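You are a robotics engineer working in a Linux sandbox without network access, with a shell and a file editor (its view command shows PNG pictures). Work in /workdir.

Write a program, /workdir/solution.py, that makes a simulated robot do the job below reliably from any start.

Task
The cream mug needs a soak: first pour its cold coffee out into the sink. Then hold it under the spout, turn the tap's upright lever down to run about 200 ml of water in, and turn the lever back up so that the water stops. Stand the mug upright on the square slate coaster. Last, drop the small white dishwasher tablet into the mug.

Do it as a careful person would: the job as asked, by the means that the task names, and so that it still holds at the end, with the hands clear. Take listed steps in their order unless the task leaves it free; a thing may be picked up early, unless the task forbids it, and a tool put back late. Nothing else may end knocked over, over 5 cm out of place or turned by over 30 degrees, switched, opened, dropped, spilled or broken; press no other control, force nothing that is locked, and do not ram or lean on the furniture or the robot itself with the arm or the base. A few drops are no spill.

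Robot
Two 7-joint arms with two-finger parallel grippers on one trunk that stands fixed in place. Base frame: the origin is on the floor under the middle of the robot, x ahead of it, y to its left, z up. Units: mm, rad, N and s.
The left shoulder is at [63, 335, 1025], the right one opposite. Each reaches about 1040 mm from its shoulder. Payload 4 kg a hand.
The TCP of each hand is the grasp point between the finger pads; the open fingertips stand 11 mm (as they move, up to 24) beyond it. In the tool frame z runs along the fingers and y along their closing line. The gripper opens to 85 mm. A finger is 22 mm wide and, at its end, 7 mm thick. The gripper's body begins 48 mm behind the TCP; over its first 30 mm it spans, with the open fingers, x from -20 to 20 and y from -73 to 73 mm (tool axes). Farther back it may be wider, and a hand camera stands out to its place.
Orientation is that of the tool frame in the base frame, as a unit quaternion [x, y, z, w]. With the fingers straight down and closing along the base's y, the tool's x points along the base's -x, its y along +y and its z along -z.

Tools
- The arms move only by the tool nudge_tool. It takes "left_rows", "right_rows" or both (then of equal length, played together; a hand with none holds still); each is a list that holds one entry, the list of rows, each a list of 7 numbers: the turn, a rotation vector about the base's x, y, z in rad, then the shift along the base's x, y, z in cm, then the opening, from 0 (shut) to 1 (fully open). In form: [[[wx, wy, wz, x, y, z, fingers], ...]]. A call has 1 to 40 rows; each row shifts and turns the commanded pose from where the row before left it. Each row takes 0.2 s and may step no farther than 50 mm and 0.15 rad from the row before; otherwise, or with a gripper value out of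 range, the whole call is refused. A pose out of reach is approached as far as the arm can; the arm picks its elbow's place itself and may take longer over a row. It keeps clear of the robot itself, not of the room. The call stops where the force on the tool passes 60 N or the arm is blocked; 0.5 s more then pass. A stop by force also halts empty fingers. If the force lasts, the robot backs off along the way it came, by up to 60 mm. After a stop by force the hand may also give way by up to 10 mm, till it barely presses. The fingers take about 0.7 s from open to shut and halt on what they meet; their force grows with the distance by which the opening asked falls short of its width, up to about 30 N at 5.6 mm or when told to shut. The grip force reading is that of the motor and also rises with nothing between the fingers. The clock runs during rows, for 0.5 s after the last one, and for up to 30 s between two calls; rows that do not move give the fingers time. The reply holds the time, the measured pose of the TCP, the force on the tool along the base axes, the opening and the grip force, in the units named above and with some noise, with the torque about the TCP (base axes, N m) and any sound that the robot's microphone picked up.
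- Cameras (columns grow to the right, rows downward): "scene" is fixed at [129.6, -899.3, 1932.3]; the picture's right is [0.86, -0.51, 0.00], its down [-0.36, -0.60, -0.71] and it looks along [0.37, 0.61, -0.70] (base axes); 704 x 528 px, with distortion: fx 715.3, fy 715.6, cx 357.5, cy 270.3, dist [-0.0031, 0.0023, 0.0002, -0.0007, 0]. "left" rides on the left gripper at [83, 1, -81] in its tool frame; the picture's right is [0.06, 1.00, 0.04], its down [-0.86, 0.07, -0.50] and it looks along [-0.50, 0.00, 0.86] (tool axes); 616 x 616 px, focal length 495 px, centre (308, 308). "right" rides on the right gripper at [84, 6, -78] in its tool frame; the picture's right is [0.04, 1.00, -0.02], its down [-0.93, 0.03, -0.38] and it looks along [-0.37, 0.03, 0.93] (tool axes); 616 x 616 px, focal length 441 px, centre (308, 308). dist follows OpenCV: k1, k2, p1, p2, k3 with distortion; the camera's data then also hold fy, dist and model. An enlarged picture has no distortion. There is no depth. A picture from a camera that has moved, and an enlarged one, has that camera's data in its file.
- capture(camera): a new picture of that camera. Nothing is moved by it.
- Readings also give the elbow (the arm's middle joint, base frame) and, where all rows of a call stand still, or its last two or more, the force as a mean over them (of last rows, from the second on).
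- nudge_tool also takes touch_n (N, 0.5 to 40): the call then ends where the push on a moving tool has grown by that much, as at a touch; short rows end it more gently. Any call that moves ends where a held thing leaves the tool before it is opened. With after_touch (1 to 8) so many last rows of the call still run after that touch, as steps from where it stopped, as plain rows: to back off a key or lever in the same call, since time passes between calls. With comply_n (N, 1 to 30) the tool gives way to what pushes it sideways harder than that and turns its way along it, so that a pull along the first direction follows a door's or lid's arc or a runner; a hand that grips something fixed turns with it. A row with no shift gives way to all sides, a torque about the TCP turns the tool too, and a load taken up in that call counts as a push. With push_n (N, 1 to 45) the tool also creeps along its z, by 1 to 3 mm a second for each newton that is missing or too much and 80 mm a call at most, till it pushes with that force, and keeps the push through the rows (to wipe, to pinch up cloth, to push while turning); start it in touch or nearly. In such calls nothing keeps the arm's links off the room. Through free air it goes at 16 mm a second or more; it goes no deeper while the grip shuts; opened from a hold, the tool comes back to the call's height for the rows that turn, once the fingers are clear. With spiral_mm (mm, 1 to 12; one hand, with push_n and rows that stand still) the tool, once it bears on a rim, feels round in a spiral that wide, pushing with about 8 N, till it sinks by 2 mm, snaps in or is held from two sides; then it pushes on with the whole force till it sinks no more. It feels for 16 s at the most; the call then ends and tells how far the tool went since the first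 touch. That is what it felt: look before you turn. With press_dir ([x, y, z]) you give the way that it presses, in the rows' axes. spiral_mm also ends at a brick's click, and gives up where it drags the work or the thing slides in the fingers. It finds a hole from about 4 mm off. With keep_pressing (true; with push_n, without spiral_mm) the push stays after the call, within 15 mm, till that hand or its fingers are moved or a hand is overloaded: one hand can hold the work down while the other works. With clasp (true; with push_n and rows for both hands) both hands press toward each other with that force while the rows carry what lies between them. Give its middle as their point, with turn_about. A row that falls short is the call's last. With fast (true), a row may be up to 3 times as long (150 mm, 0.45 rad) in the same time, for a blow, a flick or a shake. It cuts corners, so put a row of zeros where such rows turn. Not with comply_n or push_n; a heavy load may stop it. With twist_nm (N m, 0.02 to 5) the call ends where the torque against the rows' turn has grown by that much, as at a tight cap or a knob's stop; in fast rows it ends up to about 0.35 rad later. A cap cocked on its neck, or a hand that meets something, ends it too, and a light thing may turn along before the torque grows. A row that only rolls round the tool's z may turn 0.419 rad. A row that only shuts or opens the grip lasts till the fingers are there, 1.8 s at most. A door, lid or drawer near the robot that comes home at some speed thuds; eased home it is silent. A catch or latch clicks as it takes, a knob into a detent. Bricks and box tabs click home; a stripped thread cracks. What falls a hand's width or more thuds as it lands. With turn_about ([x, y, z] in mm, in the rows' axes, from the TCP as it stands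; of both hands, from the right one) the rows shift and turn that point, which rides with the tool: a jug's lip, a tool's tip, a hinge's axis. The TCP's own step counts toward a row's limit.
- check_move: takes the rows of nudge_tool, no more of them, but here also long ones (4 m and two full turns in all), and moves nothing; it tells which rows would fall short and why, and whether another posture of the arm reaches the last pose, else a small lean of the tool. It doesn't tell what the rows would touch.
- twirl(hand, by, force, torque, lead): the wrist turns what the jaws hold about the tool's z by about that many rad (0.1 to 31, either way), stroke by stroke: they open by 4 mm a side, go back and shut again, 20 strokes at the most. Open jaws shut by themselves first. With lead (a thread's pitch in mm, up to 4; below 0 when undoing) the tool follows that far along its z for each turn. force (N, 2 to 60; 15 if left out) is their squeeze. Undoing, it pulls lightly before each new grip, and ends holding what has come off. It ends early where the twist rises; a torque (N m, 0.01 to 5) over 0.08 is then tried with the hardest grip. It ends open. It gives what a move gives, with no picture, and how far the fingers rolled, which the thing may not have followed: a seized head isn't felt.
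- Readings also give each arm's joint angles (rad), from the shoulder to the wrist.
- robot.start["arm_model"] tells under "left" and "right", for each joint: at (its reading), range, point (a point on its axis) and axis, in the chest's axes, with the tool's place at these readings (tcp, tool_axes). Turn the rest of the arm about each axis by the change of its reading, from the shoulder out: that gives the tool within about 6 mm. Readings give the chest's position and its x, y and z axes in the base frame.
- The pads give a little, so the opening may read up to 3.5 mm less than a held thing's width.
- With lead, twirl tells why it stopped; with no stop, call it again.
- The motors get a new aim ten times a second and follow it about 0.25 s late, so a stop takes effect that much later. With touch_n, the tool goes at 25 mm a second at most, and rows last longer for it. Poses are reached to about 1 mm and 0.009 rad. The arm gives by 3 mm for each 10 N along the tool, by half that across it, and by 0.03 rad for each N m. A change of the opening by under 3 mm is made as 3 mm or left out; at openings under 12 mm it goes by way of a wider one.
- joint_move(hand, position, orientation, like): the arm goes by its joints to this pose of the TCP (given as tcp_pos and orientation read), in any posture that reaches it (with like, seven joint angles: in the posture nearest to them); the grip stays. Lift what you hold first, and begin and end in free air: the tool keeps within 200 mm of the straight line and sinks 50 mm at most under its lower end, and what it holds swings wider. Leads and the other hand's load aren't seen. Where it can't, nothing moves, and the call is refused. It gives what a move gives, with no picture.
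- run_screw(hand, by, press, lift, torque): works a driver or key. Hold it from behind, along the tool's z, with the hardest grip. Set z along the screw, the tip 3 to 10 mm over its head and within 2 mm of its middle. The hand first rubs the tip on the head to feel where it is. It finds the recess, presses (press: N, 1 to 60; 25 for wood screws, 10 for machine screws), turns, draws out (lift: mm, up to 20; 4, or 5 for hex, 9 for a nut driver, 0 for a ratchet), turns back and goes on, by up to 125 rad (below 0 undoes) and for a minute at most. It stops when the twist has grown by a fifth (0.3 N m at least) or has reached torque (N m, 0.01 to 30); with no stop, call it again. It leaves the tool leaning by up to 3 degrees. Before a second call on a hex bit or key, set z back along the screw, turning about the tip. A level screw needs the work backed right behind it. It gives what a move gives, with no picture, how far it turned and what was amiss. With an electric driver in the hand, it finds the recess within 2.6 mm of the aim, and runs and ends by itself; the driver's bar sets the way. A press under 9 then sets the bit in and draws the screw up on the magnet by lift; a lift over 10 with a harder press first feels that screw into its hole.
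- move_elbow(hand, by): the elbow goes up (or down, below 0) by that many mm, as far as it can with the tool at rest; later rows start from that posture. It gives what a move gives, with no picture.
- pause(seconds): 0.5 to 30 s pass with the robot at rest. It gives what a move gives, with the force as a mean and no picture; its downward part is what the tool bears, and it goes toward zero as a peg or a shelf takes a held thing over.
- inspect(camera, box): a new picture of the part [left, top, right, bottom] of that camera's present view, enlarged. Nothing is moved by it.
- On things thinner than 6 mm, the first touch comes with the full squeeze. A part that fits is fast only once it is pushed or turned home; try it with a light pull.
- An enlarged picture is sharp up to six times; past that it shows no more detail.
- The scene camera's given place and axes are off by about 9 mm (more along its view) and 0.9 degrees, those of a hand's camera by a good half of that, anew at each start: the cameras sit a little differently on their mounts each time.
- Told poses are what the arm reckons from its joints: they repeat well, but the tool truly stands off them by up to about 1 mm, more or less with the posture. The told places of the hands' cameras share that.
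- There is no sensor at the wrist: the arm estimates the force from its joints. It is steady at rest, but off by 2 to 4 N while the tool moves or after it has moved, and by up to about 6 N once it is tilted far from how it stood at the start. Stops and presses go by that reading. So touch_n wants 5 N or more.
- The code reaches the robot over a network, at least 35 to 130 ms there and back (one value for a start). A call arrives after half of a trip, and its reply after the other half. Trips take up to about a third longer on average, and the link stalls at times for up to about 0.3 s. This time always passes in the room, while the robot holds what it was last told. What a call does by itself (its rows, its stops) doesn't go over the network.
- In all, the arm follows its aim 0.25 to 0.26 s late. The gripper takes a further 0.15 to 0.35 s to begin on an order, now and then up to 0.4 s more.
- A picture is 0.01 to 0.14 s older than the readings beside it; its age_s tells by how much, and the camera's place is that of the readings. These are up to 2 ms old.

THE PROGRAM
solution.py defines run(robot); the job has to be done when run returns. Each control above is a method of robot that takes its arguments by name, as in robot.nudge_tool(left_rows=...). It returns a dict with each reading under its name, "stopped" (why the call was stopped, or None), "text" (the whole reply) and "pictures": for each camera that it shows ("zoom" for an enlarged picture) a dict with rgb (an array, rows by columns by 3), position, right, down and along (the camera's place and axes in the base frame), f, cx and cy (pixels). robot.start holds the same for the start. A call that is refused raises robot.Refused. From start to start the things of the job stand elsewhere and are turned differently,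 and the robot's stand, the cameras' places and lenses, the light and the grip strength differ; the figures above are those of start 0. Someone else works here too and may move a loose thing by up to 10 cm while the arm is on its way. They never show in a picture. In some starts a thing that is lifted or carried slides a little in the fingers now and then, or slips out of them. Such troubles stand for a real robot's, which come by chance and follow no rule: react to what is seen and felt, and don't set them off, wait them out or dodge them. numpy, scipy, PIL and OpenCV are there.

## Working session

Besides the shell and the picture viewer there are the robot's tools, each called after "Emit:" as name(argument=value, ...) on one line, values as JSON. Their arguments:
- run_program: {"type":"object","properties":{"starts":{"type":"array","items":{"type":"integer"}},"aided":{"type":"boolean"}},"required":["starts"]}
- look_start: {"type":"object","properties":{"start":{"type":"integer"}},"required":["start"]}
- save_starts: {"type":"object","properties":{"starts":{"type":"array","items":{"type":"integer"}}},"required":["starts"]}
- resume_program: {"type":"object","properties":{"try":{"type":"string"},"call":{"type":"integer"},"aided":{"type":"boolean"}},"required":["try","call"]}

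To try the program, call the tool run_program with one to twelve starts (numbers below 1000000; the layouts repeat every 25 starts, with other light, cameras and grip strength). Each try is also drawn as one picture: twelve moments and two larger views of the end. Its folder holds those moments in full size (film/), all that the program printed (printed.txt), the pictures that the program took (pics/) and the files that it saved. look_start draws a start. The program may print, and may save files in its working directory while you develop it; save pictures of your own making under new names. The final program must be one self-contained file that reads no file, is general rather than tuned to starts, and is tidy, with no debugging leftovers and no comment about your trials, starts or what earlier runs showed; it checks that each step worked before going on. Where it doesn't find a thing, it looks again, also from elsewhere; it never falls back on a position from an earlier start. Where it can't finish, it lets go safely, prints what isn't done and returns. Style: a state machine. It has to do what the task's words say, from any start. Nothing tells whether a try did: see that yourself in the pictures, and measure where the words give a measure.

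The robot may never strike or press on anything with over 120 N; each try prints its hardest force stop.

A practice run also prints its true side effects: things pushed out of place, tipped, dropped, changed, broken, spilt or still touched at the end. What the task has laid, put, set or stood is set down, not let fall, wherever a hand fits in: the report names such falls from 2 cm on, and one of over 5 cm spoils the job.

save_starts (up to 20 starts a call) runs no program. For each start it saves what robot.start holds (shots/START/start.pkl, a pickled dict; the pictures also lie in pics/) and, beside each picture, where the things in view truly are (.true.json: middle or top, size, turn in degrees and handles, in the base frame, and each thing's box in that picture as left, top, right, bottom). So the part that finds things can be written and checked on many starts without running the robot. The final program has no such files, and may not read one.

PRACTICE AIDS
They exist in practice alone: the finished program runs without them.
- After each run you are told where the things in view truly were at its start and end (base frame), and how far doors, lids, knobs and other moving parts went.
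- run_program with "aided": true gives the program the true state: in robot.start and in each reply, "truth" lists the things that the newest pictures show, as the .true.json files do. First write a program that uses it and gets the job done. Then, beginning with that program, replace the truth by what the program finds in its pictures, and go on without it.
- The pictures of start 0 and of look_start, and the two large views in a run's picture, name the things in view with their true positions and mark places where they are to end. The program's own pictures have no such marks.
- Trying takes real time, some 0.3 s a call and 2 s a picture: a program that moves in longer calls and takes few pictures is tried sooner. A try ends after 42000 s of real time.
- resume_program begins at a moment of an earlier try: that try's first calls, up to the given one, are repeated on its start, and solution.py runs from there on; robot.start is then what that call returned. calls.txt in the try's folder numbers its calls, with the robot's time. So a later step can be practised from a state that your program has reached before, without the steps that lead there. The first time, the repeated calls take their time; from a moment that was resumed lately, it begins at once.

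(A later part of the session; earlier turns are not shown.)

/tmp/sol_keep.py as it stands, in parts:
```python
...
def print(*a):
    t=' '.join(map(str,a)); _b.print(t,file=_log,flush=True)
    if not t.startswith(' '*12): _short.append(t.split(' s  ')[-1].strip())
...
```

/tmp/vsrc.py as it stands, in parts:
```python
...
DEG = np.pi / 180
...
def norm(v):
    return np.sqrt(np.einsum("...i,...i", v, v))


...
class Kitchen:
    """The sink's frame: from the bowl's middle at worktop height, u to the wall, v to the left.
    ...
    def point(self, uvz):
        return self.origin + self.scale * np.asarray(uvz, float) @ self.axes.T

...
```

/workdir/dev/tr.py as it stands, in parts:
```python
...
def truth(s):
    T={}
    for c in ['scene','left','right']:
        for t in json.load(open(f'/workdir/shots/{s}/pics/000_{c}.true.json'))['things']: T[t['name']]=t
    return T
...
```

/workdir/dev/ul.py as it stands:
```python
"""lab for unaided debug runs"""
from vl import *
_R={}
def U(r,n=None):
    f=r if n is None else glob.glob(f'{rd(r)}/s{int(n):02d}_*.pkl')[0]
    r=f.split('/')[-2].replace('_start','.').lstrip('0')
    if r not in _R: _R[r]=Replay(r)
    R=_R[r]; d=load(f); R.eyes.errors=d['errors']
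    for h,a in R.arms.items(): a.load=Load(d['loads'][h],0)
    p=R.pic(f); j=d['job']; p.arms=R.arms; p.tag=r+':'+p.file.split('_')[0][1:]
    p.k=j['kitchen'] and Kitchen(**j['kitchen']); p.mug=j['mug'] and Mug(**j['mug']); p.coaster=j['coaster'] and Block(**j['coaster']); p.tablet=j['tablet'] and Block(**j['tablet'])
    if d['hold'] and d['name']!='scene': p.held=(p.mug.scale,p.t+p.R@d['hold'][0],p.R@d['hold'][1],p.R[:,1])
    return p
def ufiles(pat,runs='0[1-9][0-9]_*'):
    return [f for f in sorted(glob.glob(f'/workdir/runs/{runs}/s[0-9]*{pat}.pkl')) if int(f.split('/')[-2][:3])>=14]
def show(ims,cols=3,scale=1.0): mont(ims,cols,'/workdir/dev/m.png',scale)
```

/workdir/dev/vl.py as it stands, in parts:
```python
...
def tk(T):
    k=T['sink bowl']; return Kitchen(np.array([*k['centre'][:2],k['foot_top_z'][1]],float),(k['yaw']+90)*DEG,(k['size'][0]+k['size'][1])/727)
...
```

```bash
cd /workdir/dev && cat > r1.py <<'EOF'
from ul import *
for n in range(25):
    k=tk(truth(n)); o=k.point(Kitchen.OUTLET); l=k.point(Kitchen.LEVER_GRIP)
    R=np.array([63,-335,1025]); L=np.array([63,335,1025])
    print(n,f'yaw {k.yaw/DEG:5.0f} s {k.scale:.2f} top {k.top:.0f}','outlet',o.round(),'lever',l.round(),'R-out %.0f R-lev %.0f L-out %.0f L-lev %.0f'%(norm((o-R)[:2]),norm((l-R)[:2]),norm((o-L)[:2]),norm((l-L)[:2])))
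EOF
python3 r1.py; cat p4_plan.py
```

```text
0 yaw     1 s 0.98 top 890 outlet [ 800.    4. 1097.] lever [ 988.  -56. 1033.] R-out 811 R-lev 966 L-out 808 L-lev 1004
1 yaw    -1 s 0.97 top 890 outlet [ 825.   23. 1095.] lever [1008.  -43. 1032.] R-out 842 R-lev 989 L-out 823 L-lev 1018
2 yaw    -2 s 1.02 top 934 outlet [ 796.   36. 1149.] lever [ 987.  -36. 1083.] R-out 822 R-lev 971 L-out 791 L-lev 995
3 yaw     6 s 1.00 top 910 outlet [ 804.  133. 1121.] lever [ 999.   89. 1056.] R-out 876 R-lev 1028 L-out 768 L-lev 968
4 yaw     2 s 0.98 top 882 outlet [ 813.   91. 1088.] lever [1001.   35. 1025.] R-out 863 R-lev 1008 L-out 789 L-lev 984
5 yaw    40 s 1.02 top 918 outlet [ 605.  513. 1132.] lever [ 796.  587. 1066.] R-out 1007 R-lev 1178 L-out 571 L-lev 775
6 yaw    43 s 1.02 top 917 outlet [ 586.  588. 1131.] lever [ 772.  672. 1065.] R-out 1061 R-lev 1231 L-out 581 L-lev 785
7 yaw    47 s 1.03 top 929 outlet [ 640.  500. 1146.] lever [ 822.  598. 1079.] R-out 1015 R-lev 1203 L-out 600 L-lev 803
8 yaw     7 s 0.98 top 895 outlet [ 804.  109. 1103.] lever [ 998.   69. 1039.] R-out 864 R-lev 1018 L-out 775 L-lev 972
9 yaw    43 s 1.02 top 924 outlet [ 587.  601. 1139.] lever [ 774.  685. 1073.] R-out 1073 R-lev 1243 L-out 588 L-lev 792
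10 yaw    -2 s 1.02 top 925 outlet [ 794.    0. 1141.] lever [ 986.  -72. 1074.] R-out 804 R-lev 959 L-out 804 L-lev 1009
11 yaw    49 s 1.03 top 928 outlet [ 513.  617. 1145.] lever [ 691.  721. 1078.] R-out 1053 R-lev 1229 L-out 531 L-lev 738
12 yaw   -38 s 1.02 top 929 outlet [ 697. -446. 1145.] lever [ 809. -618. 1078.] R-out 643 R-lev 798 L-out 1006 L-lev 1210
13 yaw    -5 s 1.00 top 918 outlet [ 803.  -85. 1129.] lever [ 986. -166. 1064.] R-out 781 R-lev 939 L-out 851 L-lev 1050
14 yaw     1 s 1.00 top 911 outlet [ 807.   22. 1122.] lever [ 998.  -39. 1057.] R-out 825 R-lev 981 L-out 807 L-lev 1007
15 yaw     6 s 1.00 top 917 outlet [ 811.   99. 1128.] lever [1006.   55. 1063.] R-out 865 R-lev 1021 L-out 784 L-lev 984
16 yaw    41 s 1.00 top 900 outlet [ 651.  464. 1111.] lever [ 837.  540. 1046.] R-out 992 R-lev 1168 L-out 602 L-lev 801
17 yaw     1 s 0.97 top 881 outlet [ 819.   77. 1086.] lever [1004.   17. 1023.] R-out 861 R-lev 1005 L-out 799 L-lev 993
18 yaw     5 s 1.02 top 925 outlet [ 802.   68. 1140.] lever [1000.   19. 1074.] R-out 841 R-lev 1002 L-out 785 L-lev 989
19 yaw     3 s 0.98 top 891 outlet [ 777.   16. 1097.] lever [ 965.  -37. 1033.] R-out 796 R-lev 950 L-out 782 L-lev 976
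20 yaw    -7 s 0.98 top 894 outlet [ 802.  -71. 1101.] lever [ 979. -157. 1037.] R-out 785 R-lev 934 L-out 843 L-lev 1040
21 yaw     5 s 0.97 top 883 outlet [ 792.   50. 1088.] lever [ 981.    3. 1025.] R-out 824 R-lev 978 L-out 782 L-lev 976
22 yaw     1 s 0.97 top 887 outlet [ 787.   27. 1092.] lever [ 972.  -33. 1029.] R-out 809 R-lev 958 L-out 787 L-lev 981
23 yaw    52 s 0.98 top 902 outlet [ 310.  831. 1109.] lever [ 475.  939. 1045.] R-out 1192 R-lev 1339 L-out 554 L-lev 731
24 yaw    43 s 1.02 top 929 outlet [ 644.  484. 1144.] lever [ 831.  568. 1078.] R-out 1004 R-lev 1185 L-out 600 L-lev 802
# ------------------------------------------------------------------------------------ planning

STAND_OFF = 70.0        # from a grip back to the pose of the last look
LIFT = 38.0
CARRY = 60.0            # high enough that a mug which has slid down to its lip still clears the coaster
LEVER_OPENING = 32.0
LEVER_ANGLE = 22 * DEG
LEVER_PUSH = -9 * DEG   # the aim that presses the lever home, since the arm gives


class Contents(Enum):
    """What is in the mug; the value is the most that the mug then weighs, in kg."""
    SLOPS = 0.63    # the coffee, or too much water
    NOTHING = 0.53
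    WATER = 0.73


def rim_offset(azimuth, pitch):
    """From the TCP to the middle of the held mug's rim. Flat grips go deeper; steep ones would meet the rim."""
    depth = np.interp(pitch / DEG, (10, 20, 30), (42, 37, 28))
    return 3 * heading(azimuth) + np.multiply.outer(depth, UP)


def mug_grip(mug, foot, azimuth, pitch):
    """The pose that holds the mug by its body when its foot is at the given place."""
    return make_pose(foot + mug.rim - mug.foot - rim_offset(azimuth, pitch), azimuth, pitch)


def mug_balls(mug, grip, handle, below=0.0):
    """Balls in the grip's frame that cover a mug at the origin and so much room below it."""
    ring = (mug.radius - 8) * heading(np.arange(8) * np.pi / 4)
    centres = np.vstack([ring + (8 - below) * UP, ring + mug.rim - mug.foot - 8 * UP, mug.handle_points(handle)])
    return np.column_stack([(centres - grip[:3]) @ tool_axes(grip), np.full(len(centres), 9.0)])


def mug_load(mug, contents, pitch, handle):
    """The held mug; handle is its azimuth from the hand's."""
    return Load(mug_balls(mug, mug_grip(mug, np.zeros(3), 0.0, pitch), handle), contents.value)


def lever_pose(kitchen, grip, aim, angle):
    """The grip on the lever carried round its pivot by `aim`, with the pads flat on a rod that leans by `angle`."""
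    axis = -kitchen.axes[:, 1]
    spoke = kitchen.point(Kitchen.LEVER_GRIP) - kitchen.point(Kitchen.LEVER_PIVOT)
    rod = rotation(axis * angle)[:, 2] @ tool_axes(grip)
    return moved(grip, rotation(axis * aim) @ spoke - spoke, roll=np.arctan2(rod[..., 1], rod[..., 0]))


def best(costs, count):
    """The indices of the lowest finite costs, in order."""
    order = np.argsort(costs, axis=None, kind="stable")[:count]
    return [np.unravel_index(i, costs.shape) for i in order if np.isfinite(costs.flat[i])]


def lever_grips(arm, obstacles):
    """Poses that hold the lever, with their costs.

    The lever can be stiffer than the pads' friction, so the hand comes in from the side
    as far as it can: then the pads' faces pull and push.
    """
    kitchen = obstacles.kitchen
    slant, pitch, lead = combinations(np.arange(22, 57, 3) * DEG, np.arange(0, 46, 5) * DEG, (6, 11))
    grips = make_pose(kitchen.point(Kitchen.LEVER_GRIP), kitchen.yaw + slant, pitch)
    grips = moved(grips, back=lead[:, None])
    with_stream = replace(obstacles, posts=obstacles.posts + [(kitchen.point(Kitchen.OUTLET), 12.0)])
    costs = (arm.strain(lever_pose(kitchen, grips, LEVER_PUSH, 0.0), obstacles, LEVER_OPENING)
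             + arm.strain(lever_pose(kitchen, grips, LEVER_ANGLE, LEVER_ANGLE), with_stream, 12.0) / 2
             + arm.strain(moved(grips, back=STAND_OFF), obstacles, LEVER_OPENING) / 4
             + (np.maximum(45 * DEG - slant, 0) / (18 * DEG)) ** 2 + 0.4 * pitch + 0.03 * (lead - 6))
    keep = [i for i, in best(costs, 60)]
    return grips[keep], costs[keep]


def tap_setups(holder, turner, mug, pitch, obstacles, grips, grip_costs):
    """(cost, pose that holds the mug under the spout, the other hand's grip on the lever), best first."""
    kitchen = obstacles.kitchen
    outlet = kitchen.point(Kitchen.OUTLET)
    turn, height, short = combinations(np.arange(-60, 61, 10) * DEG, (0, -25, -45), (0, 8, 15, 21))
    azimuth = holder.bearing(outlet) + turn
    feet = outlet + UP * (kitchen.top + height - outlet[2])[:, None] - short[:, None] * heading(azimuth)
    holds = mug_grip(mug, feet, azimuth, pitch)
    load = mug_load(mug, Contents.WATER, pitch, 0.0)
    hold_costs = holder.strain(holds, obstacles, load=load) + ((short - 4) / 18) ** 2 - height / 400
    keep = [i for i, in best(hold_costs, 40)]
    if not keep or not len(grips):
        return []
    holding = holder.planned_balls(holds[keep], load=load)[:, None]
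    gap = np.min([ball_gap(holding, turner.planned_balls(poses, LEVER_OPENING)[None]) for poses in (
        grips, lever_pose(kitchen, grips, LEVER_ANGLE, LEVER_ANGLE), moved(grips, back=STAND_OFF))], 0)
    costs = np.where(gap > 15, hold_costs[keep, None] + grip_costs + 3 * np.exp(-np.maximum(gap, 0) / 20), np.inf)
    return [(costs[i, j], holds[keep[i]], grips[j]) for i, j in best(costs, 200)]


def pours(arm, mug, pitch, handle, obstacles):
    """(cost, pose with the mug upright over the bowl, pose with it tipped out), best first."""
    kitchen = obstacles.kitchen
    u, v, z, turn = combinations((-90, -50, -10), (-40, 10), (65, 85, 110), np.arange(-45, 46, 15) * DEG)
    places = kitchen.point(np.column_stack([u, v, z]))
    upright = make_pose(places, arm.bearing(places) + turn, pitch)
    load = mug_load(mug, Contents.SLOPS, pitch, handle)
    # Rolling alone can't tip a mug that is held steeply, so the hand flattens as it rolls.
    flat = np.interp(pitch / DEG, (0, 15, 30, 45, 60, 75), (0, 15, 15, 8, -3, -16)) * DEG
    full = np.arccos(max((np.cos(114 * DEG) - np.sin(pitch) * np.sin(flat)) / (np.cos(pitch) * np.cos(flat)), -0.9))
    tipped = [make_pose(places, upright[:, 3], flat, roll) for roll in (full, -full)]
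    costs = np.array([np.max([arm.strain(upright + share * (end - upright), obstacles, load=load)
                              for share in (0, 0.35, 0.7, 1)], 0) + z / 200 + np.abs(u + 40) / 400
                      + 0.2 * (end[:, 5] * np.sin(handle) < 0) for end in tipped])
    return [(costs[i, j], upright[j], tipped[i][j]) for i, j in best(costs, 40)]


class MugPlan:
    """The cheapest chain of grips that takes the mug over the bowl, under the spout and to the coaster.

    A grip is a hand, a pitch and the handle's direction in the hand. Where no one grip serves,
    the mug is stood on a free spot and taken anew. Only where the two hands can't reach spout
    and lever at once does it stand in the bowl to be filled.
    """
    PITCHES = {10 * DEG: 0.25, 20 * DEG: 0.0, 30 * DEG: 0.05, 45 * DEG: 0.15, 60 * DEG: 0.15, 75 * DEG: 0.15,
               90 * DEG: 0.15}
    TURNS = np.arange(36) * 10 * DEG
    HERE, COASTER, BOWL, FIRST_FREE = range(4)
    PICK_COST, BOWL_COST = 1.5, 20.0

    def __init__(self, arms, mug, coaster, obstacles):
        self.arms, self.mug = arms, mug
        self.grips = list(itertools.product(HANDS, self.PITCHES))
        kitchen = obstacles.kitchen
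        bowl = kitchen.point((Kitchen.OUTLET[0] + 5, 0, -Kitchen.BOWL_DEPTH))
        self.spots = np.array([mug.foot, coaster.top, bowl, *self.free_spots(mug, coaster, obstacles)])
        handles = self.spots[:, None, None] + mug.handle_points(self.TURNS)
        room = obstacles.gap(np.concatenate([handles, np.full(handles.shape[:-1] + (1,), 7.0)], -1))
        room = np.minimum(room, np.minimum(np.roll(room, 1, 1), np.roll(room, -1, 1)))
        # Tables run over grip, spot, the handle's azimuth there, and its direction in the hand.
        self.take = {contents: self.grip_costs(obstacles, contents) for contents in (Contents.SLOPS, Contents.WATER)}
        self.take[Contents.NOTHING] = self.take[Contents.SLOPS]
        self.put = {contents: take + np.where(room > 6, 0, np.inf)[None, :, :, None]
                    for contents, take in self.take.items()}

        levers = {hand: lever_grips(arms[hand], obstacles) for hand in HANDS}
        self.levers, self.setups = levers, {}
        pour, fill = np.full((2, len(self.grips), 1), np.inf)
        for g, (hand, pitch) in enumerate(self.grips):
            if pitch < 35 * DEG:
                other = HANDS[1 - HANDS.index(hand)]
                self.setups[g] = tap_setups(arms[hand], arms[other], mug, pitch, obstacles, *levers[other])
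                fill[g] = min((way[0] for way in self.setups[g]), default=np.inf)
            if pitch < 65 * DEG:
                pour[g] = min((way[0] for way in pours(arms[hand], mug, pitch, 0.0, obstacles)), default=np.inf)

        self.direct, self.held, self.standing = {}, {}, {}
        self.solve(Contents.WATER, np.full((len(self.grips), len(self.TURNS)), np.inf), {self.COASTER: 0.0})
        from_bowl = self.standing_costs(Contents.WATER, self.held[Contents.WATER])[self.BOWL]
        self.solve(Contents.NOTHING, fill + self.held[Contents.WATER], {self.BOWL: self.BOWL_COST + from_bowl})
        self.solve(Contents.SLOPS, pour + self.held[Contents.NOTHING], {})

    @staticmethod
    def free_spots(mug, coaster, obstacles):
        u, v = combinations((-245, -185, -125, -65, -5), (-470, -400, -330, -270, 270, 340))
        spots = obstacles.kitchen.point(np.column_stack([u, v, 0 * u]))
        gaps = [norm(spots[:, :2] - top[:2]) - radius for top, radius in obstacles.posts + coaster.posts()]
        return spots[np.min(gaps, 0) > mug.radius + 30]

    def grip_costs(self, obstacles, contents):
        count = len(self.TURNS)
        hand_turn = (np.arange(count)[:, None] - np.arange(count)) % count
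        tips = [(0, y, z, 10) for y in (-47, 47) for z in (-8, 4)]
        table = []
        for hand, pitch in self.grips:
            arm = self.arms[hand]
            poses = mug_grip(self.mug, self.spots[:, None], self.TURNS, pitch)
            reach = np.maximum(arm.strain(poses, obstacles, load=replace(NO_LOAD, mass=contents.value), braced=True),
                               arm.strain(moved(poses, LIFT / 2 * UP, back=STAND_OFF), obstacles))
            grip = mug_grip(self.mug, np.zeros(3), 0.0, pitch)
            hand_way = np.vstack([placed(moved(grip, back=back), np.vstack([hand_balls(FULL_OPENING), tips]))
                                  for back in (0, 20, 40)])
            handles = self.mug.handle_points(self.TURNS)
            gap = ball_gap(np.concatenate([handles, np.full(handles.shape[:-1] + (1,), 7.0)], -1), hand_way)
            in_hand = np.where(gap > 5, 0.6 * np.exp(-np.maximum(gap, 0) / 8), np.inf)
            table.append(reach[:, hand_turn] + in_hand + self.PITCHES[pitch])
        return np.array(table) / 2

    def standing_costs(self, contents, held):
        return (self.take[contents] + held[:, None, None, :]).min((0, 3)) + self.PICK_COST

    def solve(self, contents, direct, ends):
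        """Costs to go with these contents, from those of acting at once and of the spots that end the stage."""
        standing = np.full((len(self.spots), len(self.TURNS)), np.inf)
        for spot, cost in ends.items():
            standing[spot] = cost
        for _ in range(4):
            held = np.minimum(direct, (self.put[contents] + standing[None, :, :, None]).min((1, 2)))
            standing[self.FIRST_FREE:] = self.standing_costs(contents, held)[self.FIRST_FREE:]
        self.direct[contents], self.held[contents], self.standing[contents] = direct, held, standing

    def picks(self, contents, shunned):
        """(grip, handle's direction in the hand, hand's azimuth) for taking the mug where it is, best first."""
        handle = int(np.argmin(np.abs(wrap(self.TURNS - self.mug.handle))))
        costs = self.take[contents][:, self.HERE, handle] + self.held[contents]
        costs[shunned] += 3 * self.PICK_COST
        return [(g, turn, self.TURNS[handle] - self.TURNS[turn]) for g, turn in best(costs, 12)]

    def can_act(self, contents, grip, turn):
        """Whether to pour or fill with this grip, rather than change it."""
        direct = self.direct[contents][grip, turn]
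        return np.isfinite(direct) and direct <= self.held[contents][grip, turn] + 0.5

    def puts(self, contents, grip, turn, leeway):
        """(spot, hand's azimuth) for standing the held mug down: the best way, and those that cost little more."""
        costs = self.put[contents][grip, :, :, turn] + self.standing[contents]
        costs[costs > costs.min() + leeway] = np.inf
        return [(spot, self.TURNS[handle] - self.TURNS[turn]) for spot, handle in best(costs, 25)]

    def refuges(self, grip, turn):
        """The same for any free spot, whatever is to follow."""
        costs = self.put[Contents.WATER][grip, self.FIRST_FREE:, :, turn]
        return [(spot + self.FIRST_FREE, self.TURNS[handle] - self.TURNS[turn]) for spot, handle in best(costs, 25)]


def tablet_grips(tablet):
    """Poses that pinch the tablet with the tips just off the worktop, the widths that they meet, and their skews."""
    quarter, skew, pitch = combinations(np.arange(4) * np.pi / 2, np.arange(-36, 37, 12) * DEG,
                                        np.array([90, 75, 60, 45, 32]) * DEG)
    azimuth = tablet.yaw + quarter + skew
    lowest = 23.5 * np.sin(pitch) + 10 * np.cos(pitch)
    ahead = 13 * np.cos(pitch) - 4 * np.sin(2 * pitch)
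    places = tablet.top + UP * (lowest + 3.5 - tablet.size[2])[:, None] - ahead[:, None] * heading(azimuth)
    return make_pose(places, azimuth, pitch), np.abs(heading(quarter + skew + np.pi / 2)) @ tablet.size, skew


def views(arm, camera, target, distance, pitch, obstacles, azimuth=None):
    """(cost, pose) from which the hand's camera looks at the target about as asked, best first."""
    turn, tilt, stretch = combinations(np.arange(-75, 76, 15) * DEG, np.arange(10, 71, 10) * DEG, (0.85, 1, 1.2, 1.5))
    poses = make_pose(np.zeros((len(turn), 3)), arm.bearing(target) + turn, tilt)
    sight = camera.position + (distance * stretch)[:, None] * camera.axes[:, 2]
    poses[:, :3] = target - (tool_axes(poses) @ sight[..., None])[..., 0]
    costs = arm.strain(poses, obstacles) + 2 * (tilt - pitch) ** 2 + 4 * np.log(stretch) ** 2
    costs += 0 if azimuth is None else 0.6 * wrap(poses[:, 3] - azimuth) ** 2
    roomy = (obstacles.gap(arm.planned_balls(poses)) > 45) & (poses[:, 2] > obstacles.kitchen.top + 150)
    return [(costs[i], poses[i]) for i, in best(np.where(roomy, costs, np.inf), 10)]
```

```bash
cd /workdir/dev && cat p2_arm.py
```

```text
# ------------------------------------------------------------------------------------ the arms

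def hand_balls(opening):
    """Balls (x, y, z, radius) in the tool frame that cover the hand, but for its fingertips."""
    half = opening / 2
    paired = [(0, half + 7, -12, 12), (0, half + 20, -36, 15), (0, 57, -66, 16), (0, 50, -86, 16),
              (0, 26, -78, 23), (62, 32, -150, 22)]
    single = [(0, 0, -70, 24), (0, 0, -120, 39), (0, 0, -155, 40), (0, 0, -190, 40), (0, 0, -228, 40),
              (0, 0, -266, 46), (-39, 0, -97, 18), (-39, 0, -111, 18), (83, 0, -97, 23), (55, 0, -112, 13),
              (62, 0, -150, 22)]
    return np.array(paired + [(x, -y, z, r) for x, y, z, r in paired] + single, float)


def placed(pose, balls):
    """Balls of the tool frame, taken to the base frame for any array of poses."""
    centres = from_tool(pose, balls[:, :3])
    return np.concatenate([centres, np.broadcast_to(balls[:, 3:], centres.shape[:-1] + (1,))], -1)


@dataclass
class Load:
    balls: np.ndarray   # in the tool frame
    mass: float         # kg, at the most


NO_LOAD = Load(np.zeros((0, 4)), 0.0)


class Link:
    """The connection to the robot; keeps the newest readings."""

    def __init__(self, robot):
        self.robot = robot
        self.readings = dict(robot.start)

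    def call(self, control, **arguments):
        try:
            reply = getattr(self.robot, control)(**arguments)
        except self.robot.Refused as refusal:
            raise Setback(f"{control} was refused: {refusal}") from refusal
        self.readings.update(reply)
        return reply

    @property
    def clock(self):
        return self.readings["time_s"]


class Arm:
    """One arm: its kinematics, the planning of its paths, and their execution."""
    UPPER, FORE, HAND = 420.8, 314.4, 309.5
    BORNE = (4.97, 2.99, 1.03)      # kg that weigh on the end of each of these links
    STRENGTH = 3340.0               # kg mm that the shoulder holds up without sagging
    BRISK, SMOOTH, SLOW = (42.0, 0.13), (24.0, 0.08), (10.0, 0.05)      # most shift and turn in a row

    def __init__(self, link, name):
        self.link, self.name = link, name
        self.side = 1 if name == "left" else -1
        model = link.readings["arm_model"][name]
        chest, axes = np.array(link.readings["chest position"]), np.array(link.readings["chest axes"])
        self.model_angles = np.array(model["at"])
        self.low, self.high = np.array(model["range"]).T
        self.joint_points = chest + np.array(model["point"]) @ axes
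        self.joint_axes = unit(np.array(model["axis"]) @ axes)
        self.model_tcp = chest + np.array(model["tcp"]) @ axes
        self.model_tool = (np.array(model["tool_axes"]) @ axes).T
        self.shoulder = np.append(self.joint_points[0, :2], self.joint_points[1, 2])
        self.attitude = np.array([azimuth_of(self.axes[:, 0] + self.axes[:, 2]), np.arcsin(-self.axes[2, 2]), 0.0])
        self.grip = 1.0
        self.load = NO_LOAD

    def reading(self, what):
        return np.array(self.link.readings[f"{self.name}_{what}"], float)

    @property
    def tcp(self):
        return self.reading("tcp_pos")

    @property
    def axes(self):
        return np.clip(Rotation.from_quat(self.reading("orientation")).as_matrix(), -1, 1)

    @property
    def pose(self):
        return np.append(self.tcp, self.attitude)

    @property
    def opening(self):
        return float(self.reading("opening"))

    def bearing(self, position):
        return azimuth_of(position[..., :3] - self.shoulder)

    # Kinematics

    def forward(self, angles):
        """TCP, tool axes, and each joint's point and axis."""
        turn, shift, points, axes = np.eye(3), np.zeros(3), [], []
        for point, axis, change in zip(self.joint_points, self.joint_axes, angles - self.model_angles):
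            points.append(turn @ point + shift)
            axes.append(turn @ axis)
            turn = turn @ rotation(axis * change)
            shift = points[-1] - turn @ point
        return turn @ self.model_tcp + shift, turn @ self.model_tool, np.array(points), np.array(axes)

    @staticmethod
    def jacobian(tcp, points, axes):
        return np.vstack([np.cross(axes, tcp - points).T, 300 * axes.T])

    def inverse(self, angles, pose, rounds=12):
        """The least change of the joints that gives the pose, as the arm's controller makes it.

        Returns the angles, the elbow's place and the remaining error.
        """
        wanted = tool_axes(pose)
        for _ in range(rounds):
            tcp, tool, points, axes = self.forward(angles)
            error = np.append(pose[:3] - tcp, 300 * turn_between(tool, wanted))
            if norm(error) < 0.3:
                break
            jacobian = self.jacobian(tcp, points, axes)
            step = jacobian.T @ np.linalg.solve(jacobian @ jacobian.T + 40 * np.eye(6), error)
            angles = np.clip(angles + step * min(1, 0.3 / np.abs(step).max()), self.low + 0.03, self.high - 0.03)
        return angles, points[3], norm(error)

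    def high_elbow(self, poses):
        """The highest place of the elbow, and the wrist's place, for any array of poses."""
        wrist = poses[..., :3] - self.HAND * tool_axes(poses)[..., 2]
        span = norm(wrist - self.shoulder)[..., None]
        along = (wrist - self.shoulder) / span
        out = np.clip((self.UPPER ** 2 - self.FORE ** 2 + span ** 2) / (2 * span), -self.UPPER, self.UPPER)
        rise = np.sqrt(self.UPPER ** 2 - out ** 2) * unit(UP - along * along[..., 2:])
        return self.shoulder + out * along + rise, wrist

    def moment(self, poses, elbows, mass):
        """What the shoulder joint has to hold up, in kg mm."""
        wrist = poses[..., :3] - self.HAND * tool_axes(poses)[..., 2]
        links = (elbows - self.shoulder, wrist - elbows, poses[..., :3] - wrist)
        arms = sum((borne + mass) * link[..., :2] for borne, link in zip(self.BORNE, links))
        return (arms * unit(links[0][..., :2])).sum(-1)

    def overload(self, poses, mass):
        return self.moment(poses, self.high_elbow(poses)[0], mass) - self.STRENGTH

    def drawn_in(self, pose, mass):
        """The pose, brought as far toward the shoulder as that needs to hold the mass with the elbow high."""
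        poses = moved(np.tile(pose, (16, 1)), -8 * np.arange(16)[:, None] * heading(self.bearing(pose)))
        return poses[np.argmin(np.maximum(self.overload(poses, mass), 0))]

    def easy_posture(self, pose):
        """Joint angles for the pose with the elbow high and the wrist unwound."""
        elbow, wrist = self.high_elbow(pose)
        bearing = self.bearing(wrist)
        leans = [np.arctan2(v @ heading(bearing), v[2])
                 for v in (elbow - self.shoulder, wrist - elbow, pose[:3] - wrist)]
        swing = bearing * np.sign(self.joint_axes[0, 2])
        seed = np.array([swing, leans[0], 0, leans[1] - leans[0], 0, wrap(leans[2] - leans[1]), 0])
        return self.inverse(seed, pose, 40)[0]

    def straight_wrist_pose(self, bearing, pitch, lean):
        """A pose with the hand in line with the forearm: there the wrist unwinds without tilting the hand."""
        pose = make_pose(self.shoulder + self.UPPER * (np.sin(lean) * heading(bearing) + np.cos(lean) * UP), bearing, pitch)
        return moved(pose, back=-self.FORE - self.HAND)

    def balls(self, poses, elbows, opening, load):
        """Balls that cover the arm, its hand and its load."""
        wrist = poses[..., :3] - self.HAND * tool_axes(poses)[..., 2]
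        limbs = [(wrist + share * (elbows - wrist), radius)
                 for share, radius in ((0, 58), (0.2, 48), (0.4, 44), (0.6, 46), (0.8, 52), (1, 66))]
        limbs += [(elbows + share * (self.shoulder - elbows), 56) for share in (0.2, 0.4, 0.6, 0.8)]
        limbs += [(elbows + side * unit(np.cross(elbows - self.shoulder, wrist - elbows)), 52) for side in (-48, 48)]
        limbs = np.stack([np.concatenate([c, np.full(c.shape[:-1] + (1,), r)], -1) for c, r in limbs], -2)
        return np.concatenate([placed(poses, np.vstack([hand_balls(opening), load.balls])), limbs], -2)

    def present_balls(self):
        return self.balls(self.pose, self.reading("elbow"), self.opening, self.load)

    def planned_balls(self, poses, opening=FULL_OPENING, load=NO_LOAD):
        return self.balls(poses, self.high_elbow(poses)[0], opening, load)

    def strain(self, poses, obstacles, opening=FULL_OPENING, load=NO_LOAD, braced=False):
        """A cost for each pose: 0 if easy, more near the arm's limits or obstacles, inf beyond them."""
        elbow, wrist = self.high_elbow(poses)
        offset = wrist - self.shoulder
        slack = self.UPPER + self.FORE - norm(offset)
        near = np.minimum(norm(offset) - 270, norm(offset[..., :2]) - 130)
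        bend = np.arccos(np.clip((unit(wrist - elbow) * unit(poses[..., :3] - wrist)).sum(-1), -1, 1))
        twist = np.abs(wrap(poses[..., 3] - self.bearing(wrist)))
        able = ((slack > 1.5) & (near > 0) & (bend < 110 * DEG) & (twist < 150 * DEG)
                & (np.abs(self.bearing(wrist)) < 125 * DEG) & (norm(wrist[..., :2]) > 220))
        overload = self.moment(poses, elbow, load.mass) - self.STRENGTH
        able &= overload < (260 if braced else 10)
        gap = np.full(slack.shape, -1.0)
        gap[able] = obstacles.gap(self.balls(poses[able], elbow[able], opening, load))
        cost = (0.5 * np.exp(-np.maximum(slack, 0) / 15) + 0.4 * np.exp(-np.maximum(near, 0) / 50)
                + np.exp(-np.maximum(gap, 0) / 12) + 0.4 * (bend / (110 * DEG)) ** 4 + 0.06 * twist ** 2
                + np.maximum(overload, 0) / 40)
        return np.where(gap > 3, cost, np.inf)

    # Paths: a path is a list of legs, a leg an array with the pose after each row

    def between(self, start, end, swing, shares):
        """Poses part way along the straight line, or with swing along a curve that circles the shoulder."""
        ends = np.array([start, end])
        ends[:, 3] = self.bearing(ends) + wrap(ends[:, 3] - self.bearing(ends))
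        poses = ends[0] + shares[:, None] * (ends[1] - ends[0])
        if swing:
            radius = np.interp(shares, (0, 1), norm(ends[:, :2] - self.shoulder[:2]))
            bearing = np.interp(shares, (0, 1), self.bearing(ends))
            poses[:, :2] = (self.shoulder + radius[:, None] * heading(bearing))[:, :2]
        return poses

    def leg(self, start, end, pace, swing=False):
        """The rows of one move, eased in and out."""
        probe = self.between(start, end, swing, np.linspace(0, 1, 11))
        axes = tool_axes(probe)
        rows = 10 * max(norm(np.diff(probe[:, :3], axis=0)).max() / pace[0],
                        norm(turn_between(axes[:-1], axes[1:])).max() / pace[1])
        count = int(np.ceil(rows)) + (2 if rows > 0.7 else 1)
        speed = np.minimum(np.minimum(np.arange(1, count + 1), np.arange(count, 0, -1)), 3)
        return self.between(start, end, swing, np.cumsum(speed) / speed.sum())

    def straight(self, poses, pace, start=None):
        poses = [self.pose if start is None else start, *poses]
        return [self.leg(a, b, pace) for a, b in zip(poses, poses[1:])]

    def rehearse(self, poses, reserve=0.0):
        """The elbow's place and the largest joint step for each of the poses, or None if the arm can't follow.

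        The reserve is the angle that the rolling joints are to keep from their stops.
        """
        angles, course = self.reading("joint angles"), []
        most = np.maximum(np.abs(angles) + 0.08, self.high[0] - reserve)
        for pose in poses:
            after, elbow, error = self.inverse(angles, pose)
            step, angles = np.abs(after - angles).max(), after
            if error > 2.5 or step > 0.7 or np.any(np.abs(angles) > most):
                return None
            course.append([*elbow, step])
        return np.array(course)

    def gaps(self, poses, obstacles, elbows):
        return obstacles.gap(self.balls(poses, elbows, max(self.opening, self.grip * FULL_OPENING), self.load))

    def is_clear(self, poses, obstacles, elbows=None, open_end=False):
        """For any array of paths: whether they keep off all things, as far as their ends allow."""
        high, wrist = self.high_elbow(poses)
        gap = self.gaps(poses, obstacles, high if elbows is None else elbows)
        way = np.cumsum(norm(np.diff(poses[..., :3], axis=-2, prepend=poses[..., :1, :3])), -1)
        wanted = np.minimum(obstacles.margin, gap[..., :1] + way / 10)
        if not open_end:
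            wanted = np.minimum(wanted, gap[..., -1:] + (way[..., -1:] - way) / 10)
        overload = self.overload(poses, self.load.mass)
        return np.all((gap + 3 > wanted) & (norm(wrist - self.shoulder) < self.UPPER + self.FORE + 2)
                      & (overload < 25 + np.maximum(overload[..., :1] - way, 0)), -1)

    def exits(self, pose, obstacles):
        """A spread of places in free air from which a straight line leads to the pose."""
        turn, rise, length = combinations(np.arange(0, 360, 40) * DEG, np.array([-10, 0, 20, 45, 65, 85]) * DEG,
                                          (70, 150, 250, 360))
        shifts = length[:, None] * (heading(pose[3] + np.pi + turn) * np.cos(rise)[:, None] + UP * np.sin(rise)[:, None])
        lines = pose + np.linspace(0, 1, 8)[:, None] ** 1.5 * np.pad(shifts, ((0, 0), (0, 3)))[:, None]
        ends = lines[self.is_clear(lines, obstacles, open_end=True), -1]
        ends = ends[np.isfinite(self.strain(ends, obstacles, load=self.load))]
        return np.vstack([pose, np.random.default_rng(0).permutation(ends)[:18]])

    def detours(self, goal, obstacles, pace, thorough):
        """Paths to try: straight, then up and over, or if thorough by way of any exits from both ends."""
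        start = self.pose
        vias = []
        if thorough:
            pairs = sorted(itertools.product(self.exits(start, obstacles), self.exits(goal, obstacles)),
                           key=lambda pair: norm(np.diff([start, *pair, goal], axis=0)[:, :3]).sum())
            vias = [(*pair, swing) for pair in pairs for swing in (False, True)]
            middles = np.array([self.between(*via, np.linspace(0, 1, 9)) for via in vias])
            vias = [via for via, clear in zip(vias, self.is_clear(middles, obstacles)) if clear]
            vias = vias[:10] + vias[10::len(vias) // 30 + 1]
        else:
            yield self.straight([goal], pace)
            for lift, tuck in ((0, 0), (0, 50), (50, 30), (0, 130), (110, 80), (60, 220), (190, 150), (190, 320)):
                height = max(start[2], goal[2]) + lift
                ends = [moved(p, UP * (height - p[2]) - tuck * heading(self.bearing(p))
                              * np.clip(norm(p[:2] - self.shoulder[:2]) / 400 - 1.1, 0, 1)) for p in (start, goal)]
                vias += [(*ends, False), (*ends, True)]
        for out, back, swing in vias:
            yield [self.leg(a, b, pace, round_about)
                   for a, b, round_about in ((start, out, False), (out, back, swing), (back, goal, False))
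                   if norm(a - b) > 1e-3]

    def route(self, goal, obstacles, then=(), pace=BRISK, thorough=False, reserve=0.05):
        """A clear path to the goal, from which the arm can go straight on through `then`; or None."""
        for path in self.detours(goal, obstacles, pace, thorough):
            poses = np.vstack([self.pose, *path])
            if not self.is_clear(poses, obstacles):
                continue
            course = self.rehearse(poses, reserve)
            if course is None or not self.is_clear(poses, obstacles, course[:, :3]):
                continue
            path = self.slowed(path, poses, course, obstacles)
            if self.can_go_on(path, then, obstacles, reserve):
                return path
        return None

    def can_go_on(self, path, then, obstacles, reserve=0.0):
        """Whether, after the path, the arm can go straight on through `then` with its limbs off all things."""
        poses = np.vstack([self.pose, *path])
        onward = np.vstack([poses[-1], *self.straight(then, self.BRISK, poses[-1])])
        course = self.rehearse(np.vstack([poses, onward]), reserve)
        if course is None:
            return False
        limbs = self.balls(onward, course[len(poses):, :3], 0, NO_LOAD)[:, len(hand_balls(0)):]
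        return obstacles.gap(limbs).min() > (3 if path else 0)

    def slowed(self, path, poses, course, obstacles):
        """The path with more rows where it passes near things or a joint turns fast: the arm strays less then."""
        steps = np.diff(poses, axis=0)
        steps[:, 3] = wrap(steps[:, 3])
        room = ndimage.minimum_filter1d(self.gaps(poses, obstacles, course[:, :3]), 3)[1:]
        spin = ndimage.maximum_filter1d(course[:, 3], 3)[1:]
        parts = np.ceil(np.maximum(norm(steps[:, :3]) / np.maximum(0.4 * room, 15), spin / 0.16)).clip(1).astype(int)
        rows = [pose + np.outer(np.arange(1, n + 1) / n, step) for pose, step, n in zip(poses, steps, parts)]
        ends = np.cumsum([len(leg) for leg in path])
        return [np.vstack(rows[end - len(leg):end]) for leg, end in zip(path, ends)]

    # Execution

    def send(self, rows, **options):
        rows = [[*map(float, row), float(self.grip)] for row in rows]
        return self.link.call("nudge_tool", **{f"{self.name}_rows": [rows]}, **options)

    def follow(self, path, aim=None, **options):
        """Runs a path, from the measured pose or else from the given last aim. Returns why it stopped early."""
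        calls = []
        for leg in path:
            for part in np.array_split(leg, -(-len(leg) // 36)):
                if calls and len(calls[-1]) + len(part) <= 36:
                    calls[-1] = np.vstack([calls[-1], part])
                else:
                    calls.append(part)
        for poses in calls:
            position, axes = (self.tcp, self.axes) if aim is None else (aim[:3], tool_axes(aim))
            axes = np.concatenate([axes[None], tool_axes(poses)])
            shifts = np.diff(np.vstack([position, poses[:, :3]]), axis=0)
            rows = np.hstack([turn_between(axes[:-1], axes[1:]), shifts / 10])
            parts = int(max(norm(rows[0, :3]) / 0.145, norm(rows[0, 3:]) / 4.8)) + 1
            stopped = self.send([rows[0] / parts] * parts + list(rows[1:]), **options)["stopped"]
            off = norm(poses[:, :3] - self.tcp) + 200 * norm(turn_between(axes[1:], self.axes))
            self.attitude = poses[np.argmin(off) if stopped else -1, 3:].copy()
            if stopped:
                return stopped
            if aim is None and off[-1] > 20:
                return "the hand fell short of its aim"
            aim = None if aim is None else poses[-1]
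        return None

    def run(self, path, aim=None):
        stopped = self.follow(path, aim)
        if stopped:
            raise Setback(f"the {self.name} arm stopped: {stopped}")

    def go(self, *poses, pace=SMOOTH):
        self.run(self.straight(poses, pace))

    def feel(self, pose, force):
        """Moves slowly toward the pose; returns why it ended early, as at a touch."""
        return self.follow(self.straight([pose], (4.0, 0.03)), touch_n=force)

    def set_opening(self, width):
        self.grip = float(np.clip(width / FULL_OPENING, 0, 1))
        self.send(np.zeros((1, 6)))
        return self.opening

    def open_to(self, width):
        if abs(self.opening - width) > 4:
            self.set_opening(width)

    def elbow_room(self, by):
        """How much of this rise or fall the elbow can make before a rolling joint nears its stop."""
        angles, room = self.reading("joint angles"), 0.0
        most, start = np.maximum(np.abs(angles) + 0.02, self.high[0] - 0.45), self.forward(angles)[2][3, 2]
        for _ in range(60):
            tcp, _, points, axes = self.forward(angles)
            idle = np.linalg.svd(self.jacobian(tcp, points, axes))[2][-1]
            rise = self.jacobian(points[3], points, axes)[2, :3] @ idle[:3]
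            angles, elbow, _ = self.inverse(angles + 0.06 * np.sign(rise * by) * idle, self.pose)
            if abs(room) < abs(by) and np.any(np.abs(angles) > most):
                return room
            room = elbow[2] - start
        return by

    def move_elbow(self, by):
        if abs(by) > 8:
            self.link.call("move_elbow", hand=self.name, by=float(by))

    def raise_elbow(self, tolerance):
        sag = self.high_elbow(self.pose)[0][2] - self.reading("elbow")[2]
        if sag > tolerance:
            self.move_elbow(self.elbow_room(sag))

    def brace(self, lowest):
        """Swings the elbow out sideways, which takes load off the shoulder at a long reach."""
        self.move_elbow(max(self.shoulder[2] + 10, lowest) - self.reading("elbow")[2])

    def unwind(self, pose, most_tilt=np.pi):
        """Goes by the joints to a pose in free air, in its easy posture; returns whether there was a way."""
        angles, posture = self.reading("joint angles"), self.easy_posture(pose)
        level = min(self.forward(between)[1][2] @ self.axes[2] for between in np.linspace(angles, posture, 12))
        if np.abs(posture - angles).max() < 0.6 and norm(pose[:3] - self.tcp) < 10:
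            return True
        if level < np.cos(most_tilt):
            return False
        try:
            reply = self.link.call("joint_move", hand=self.name, position=pose[:3].tolist(), like=posture.tolist(),
                                   orientation=Rotation.from_matrix(tool_axes(pose)).as_quat().tolist())
        except Setback:
            return False
        if reply["stopped"]:
            raise Setback(f"the {self.name} arm stopped: {reply['stopped']}")
        self.attitude = pose[3:].copy()
        return True
```

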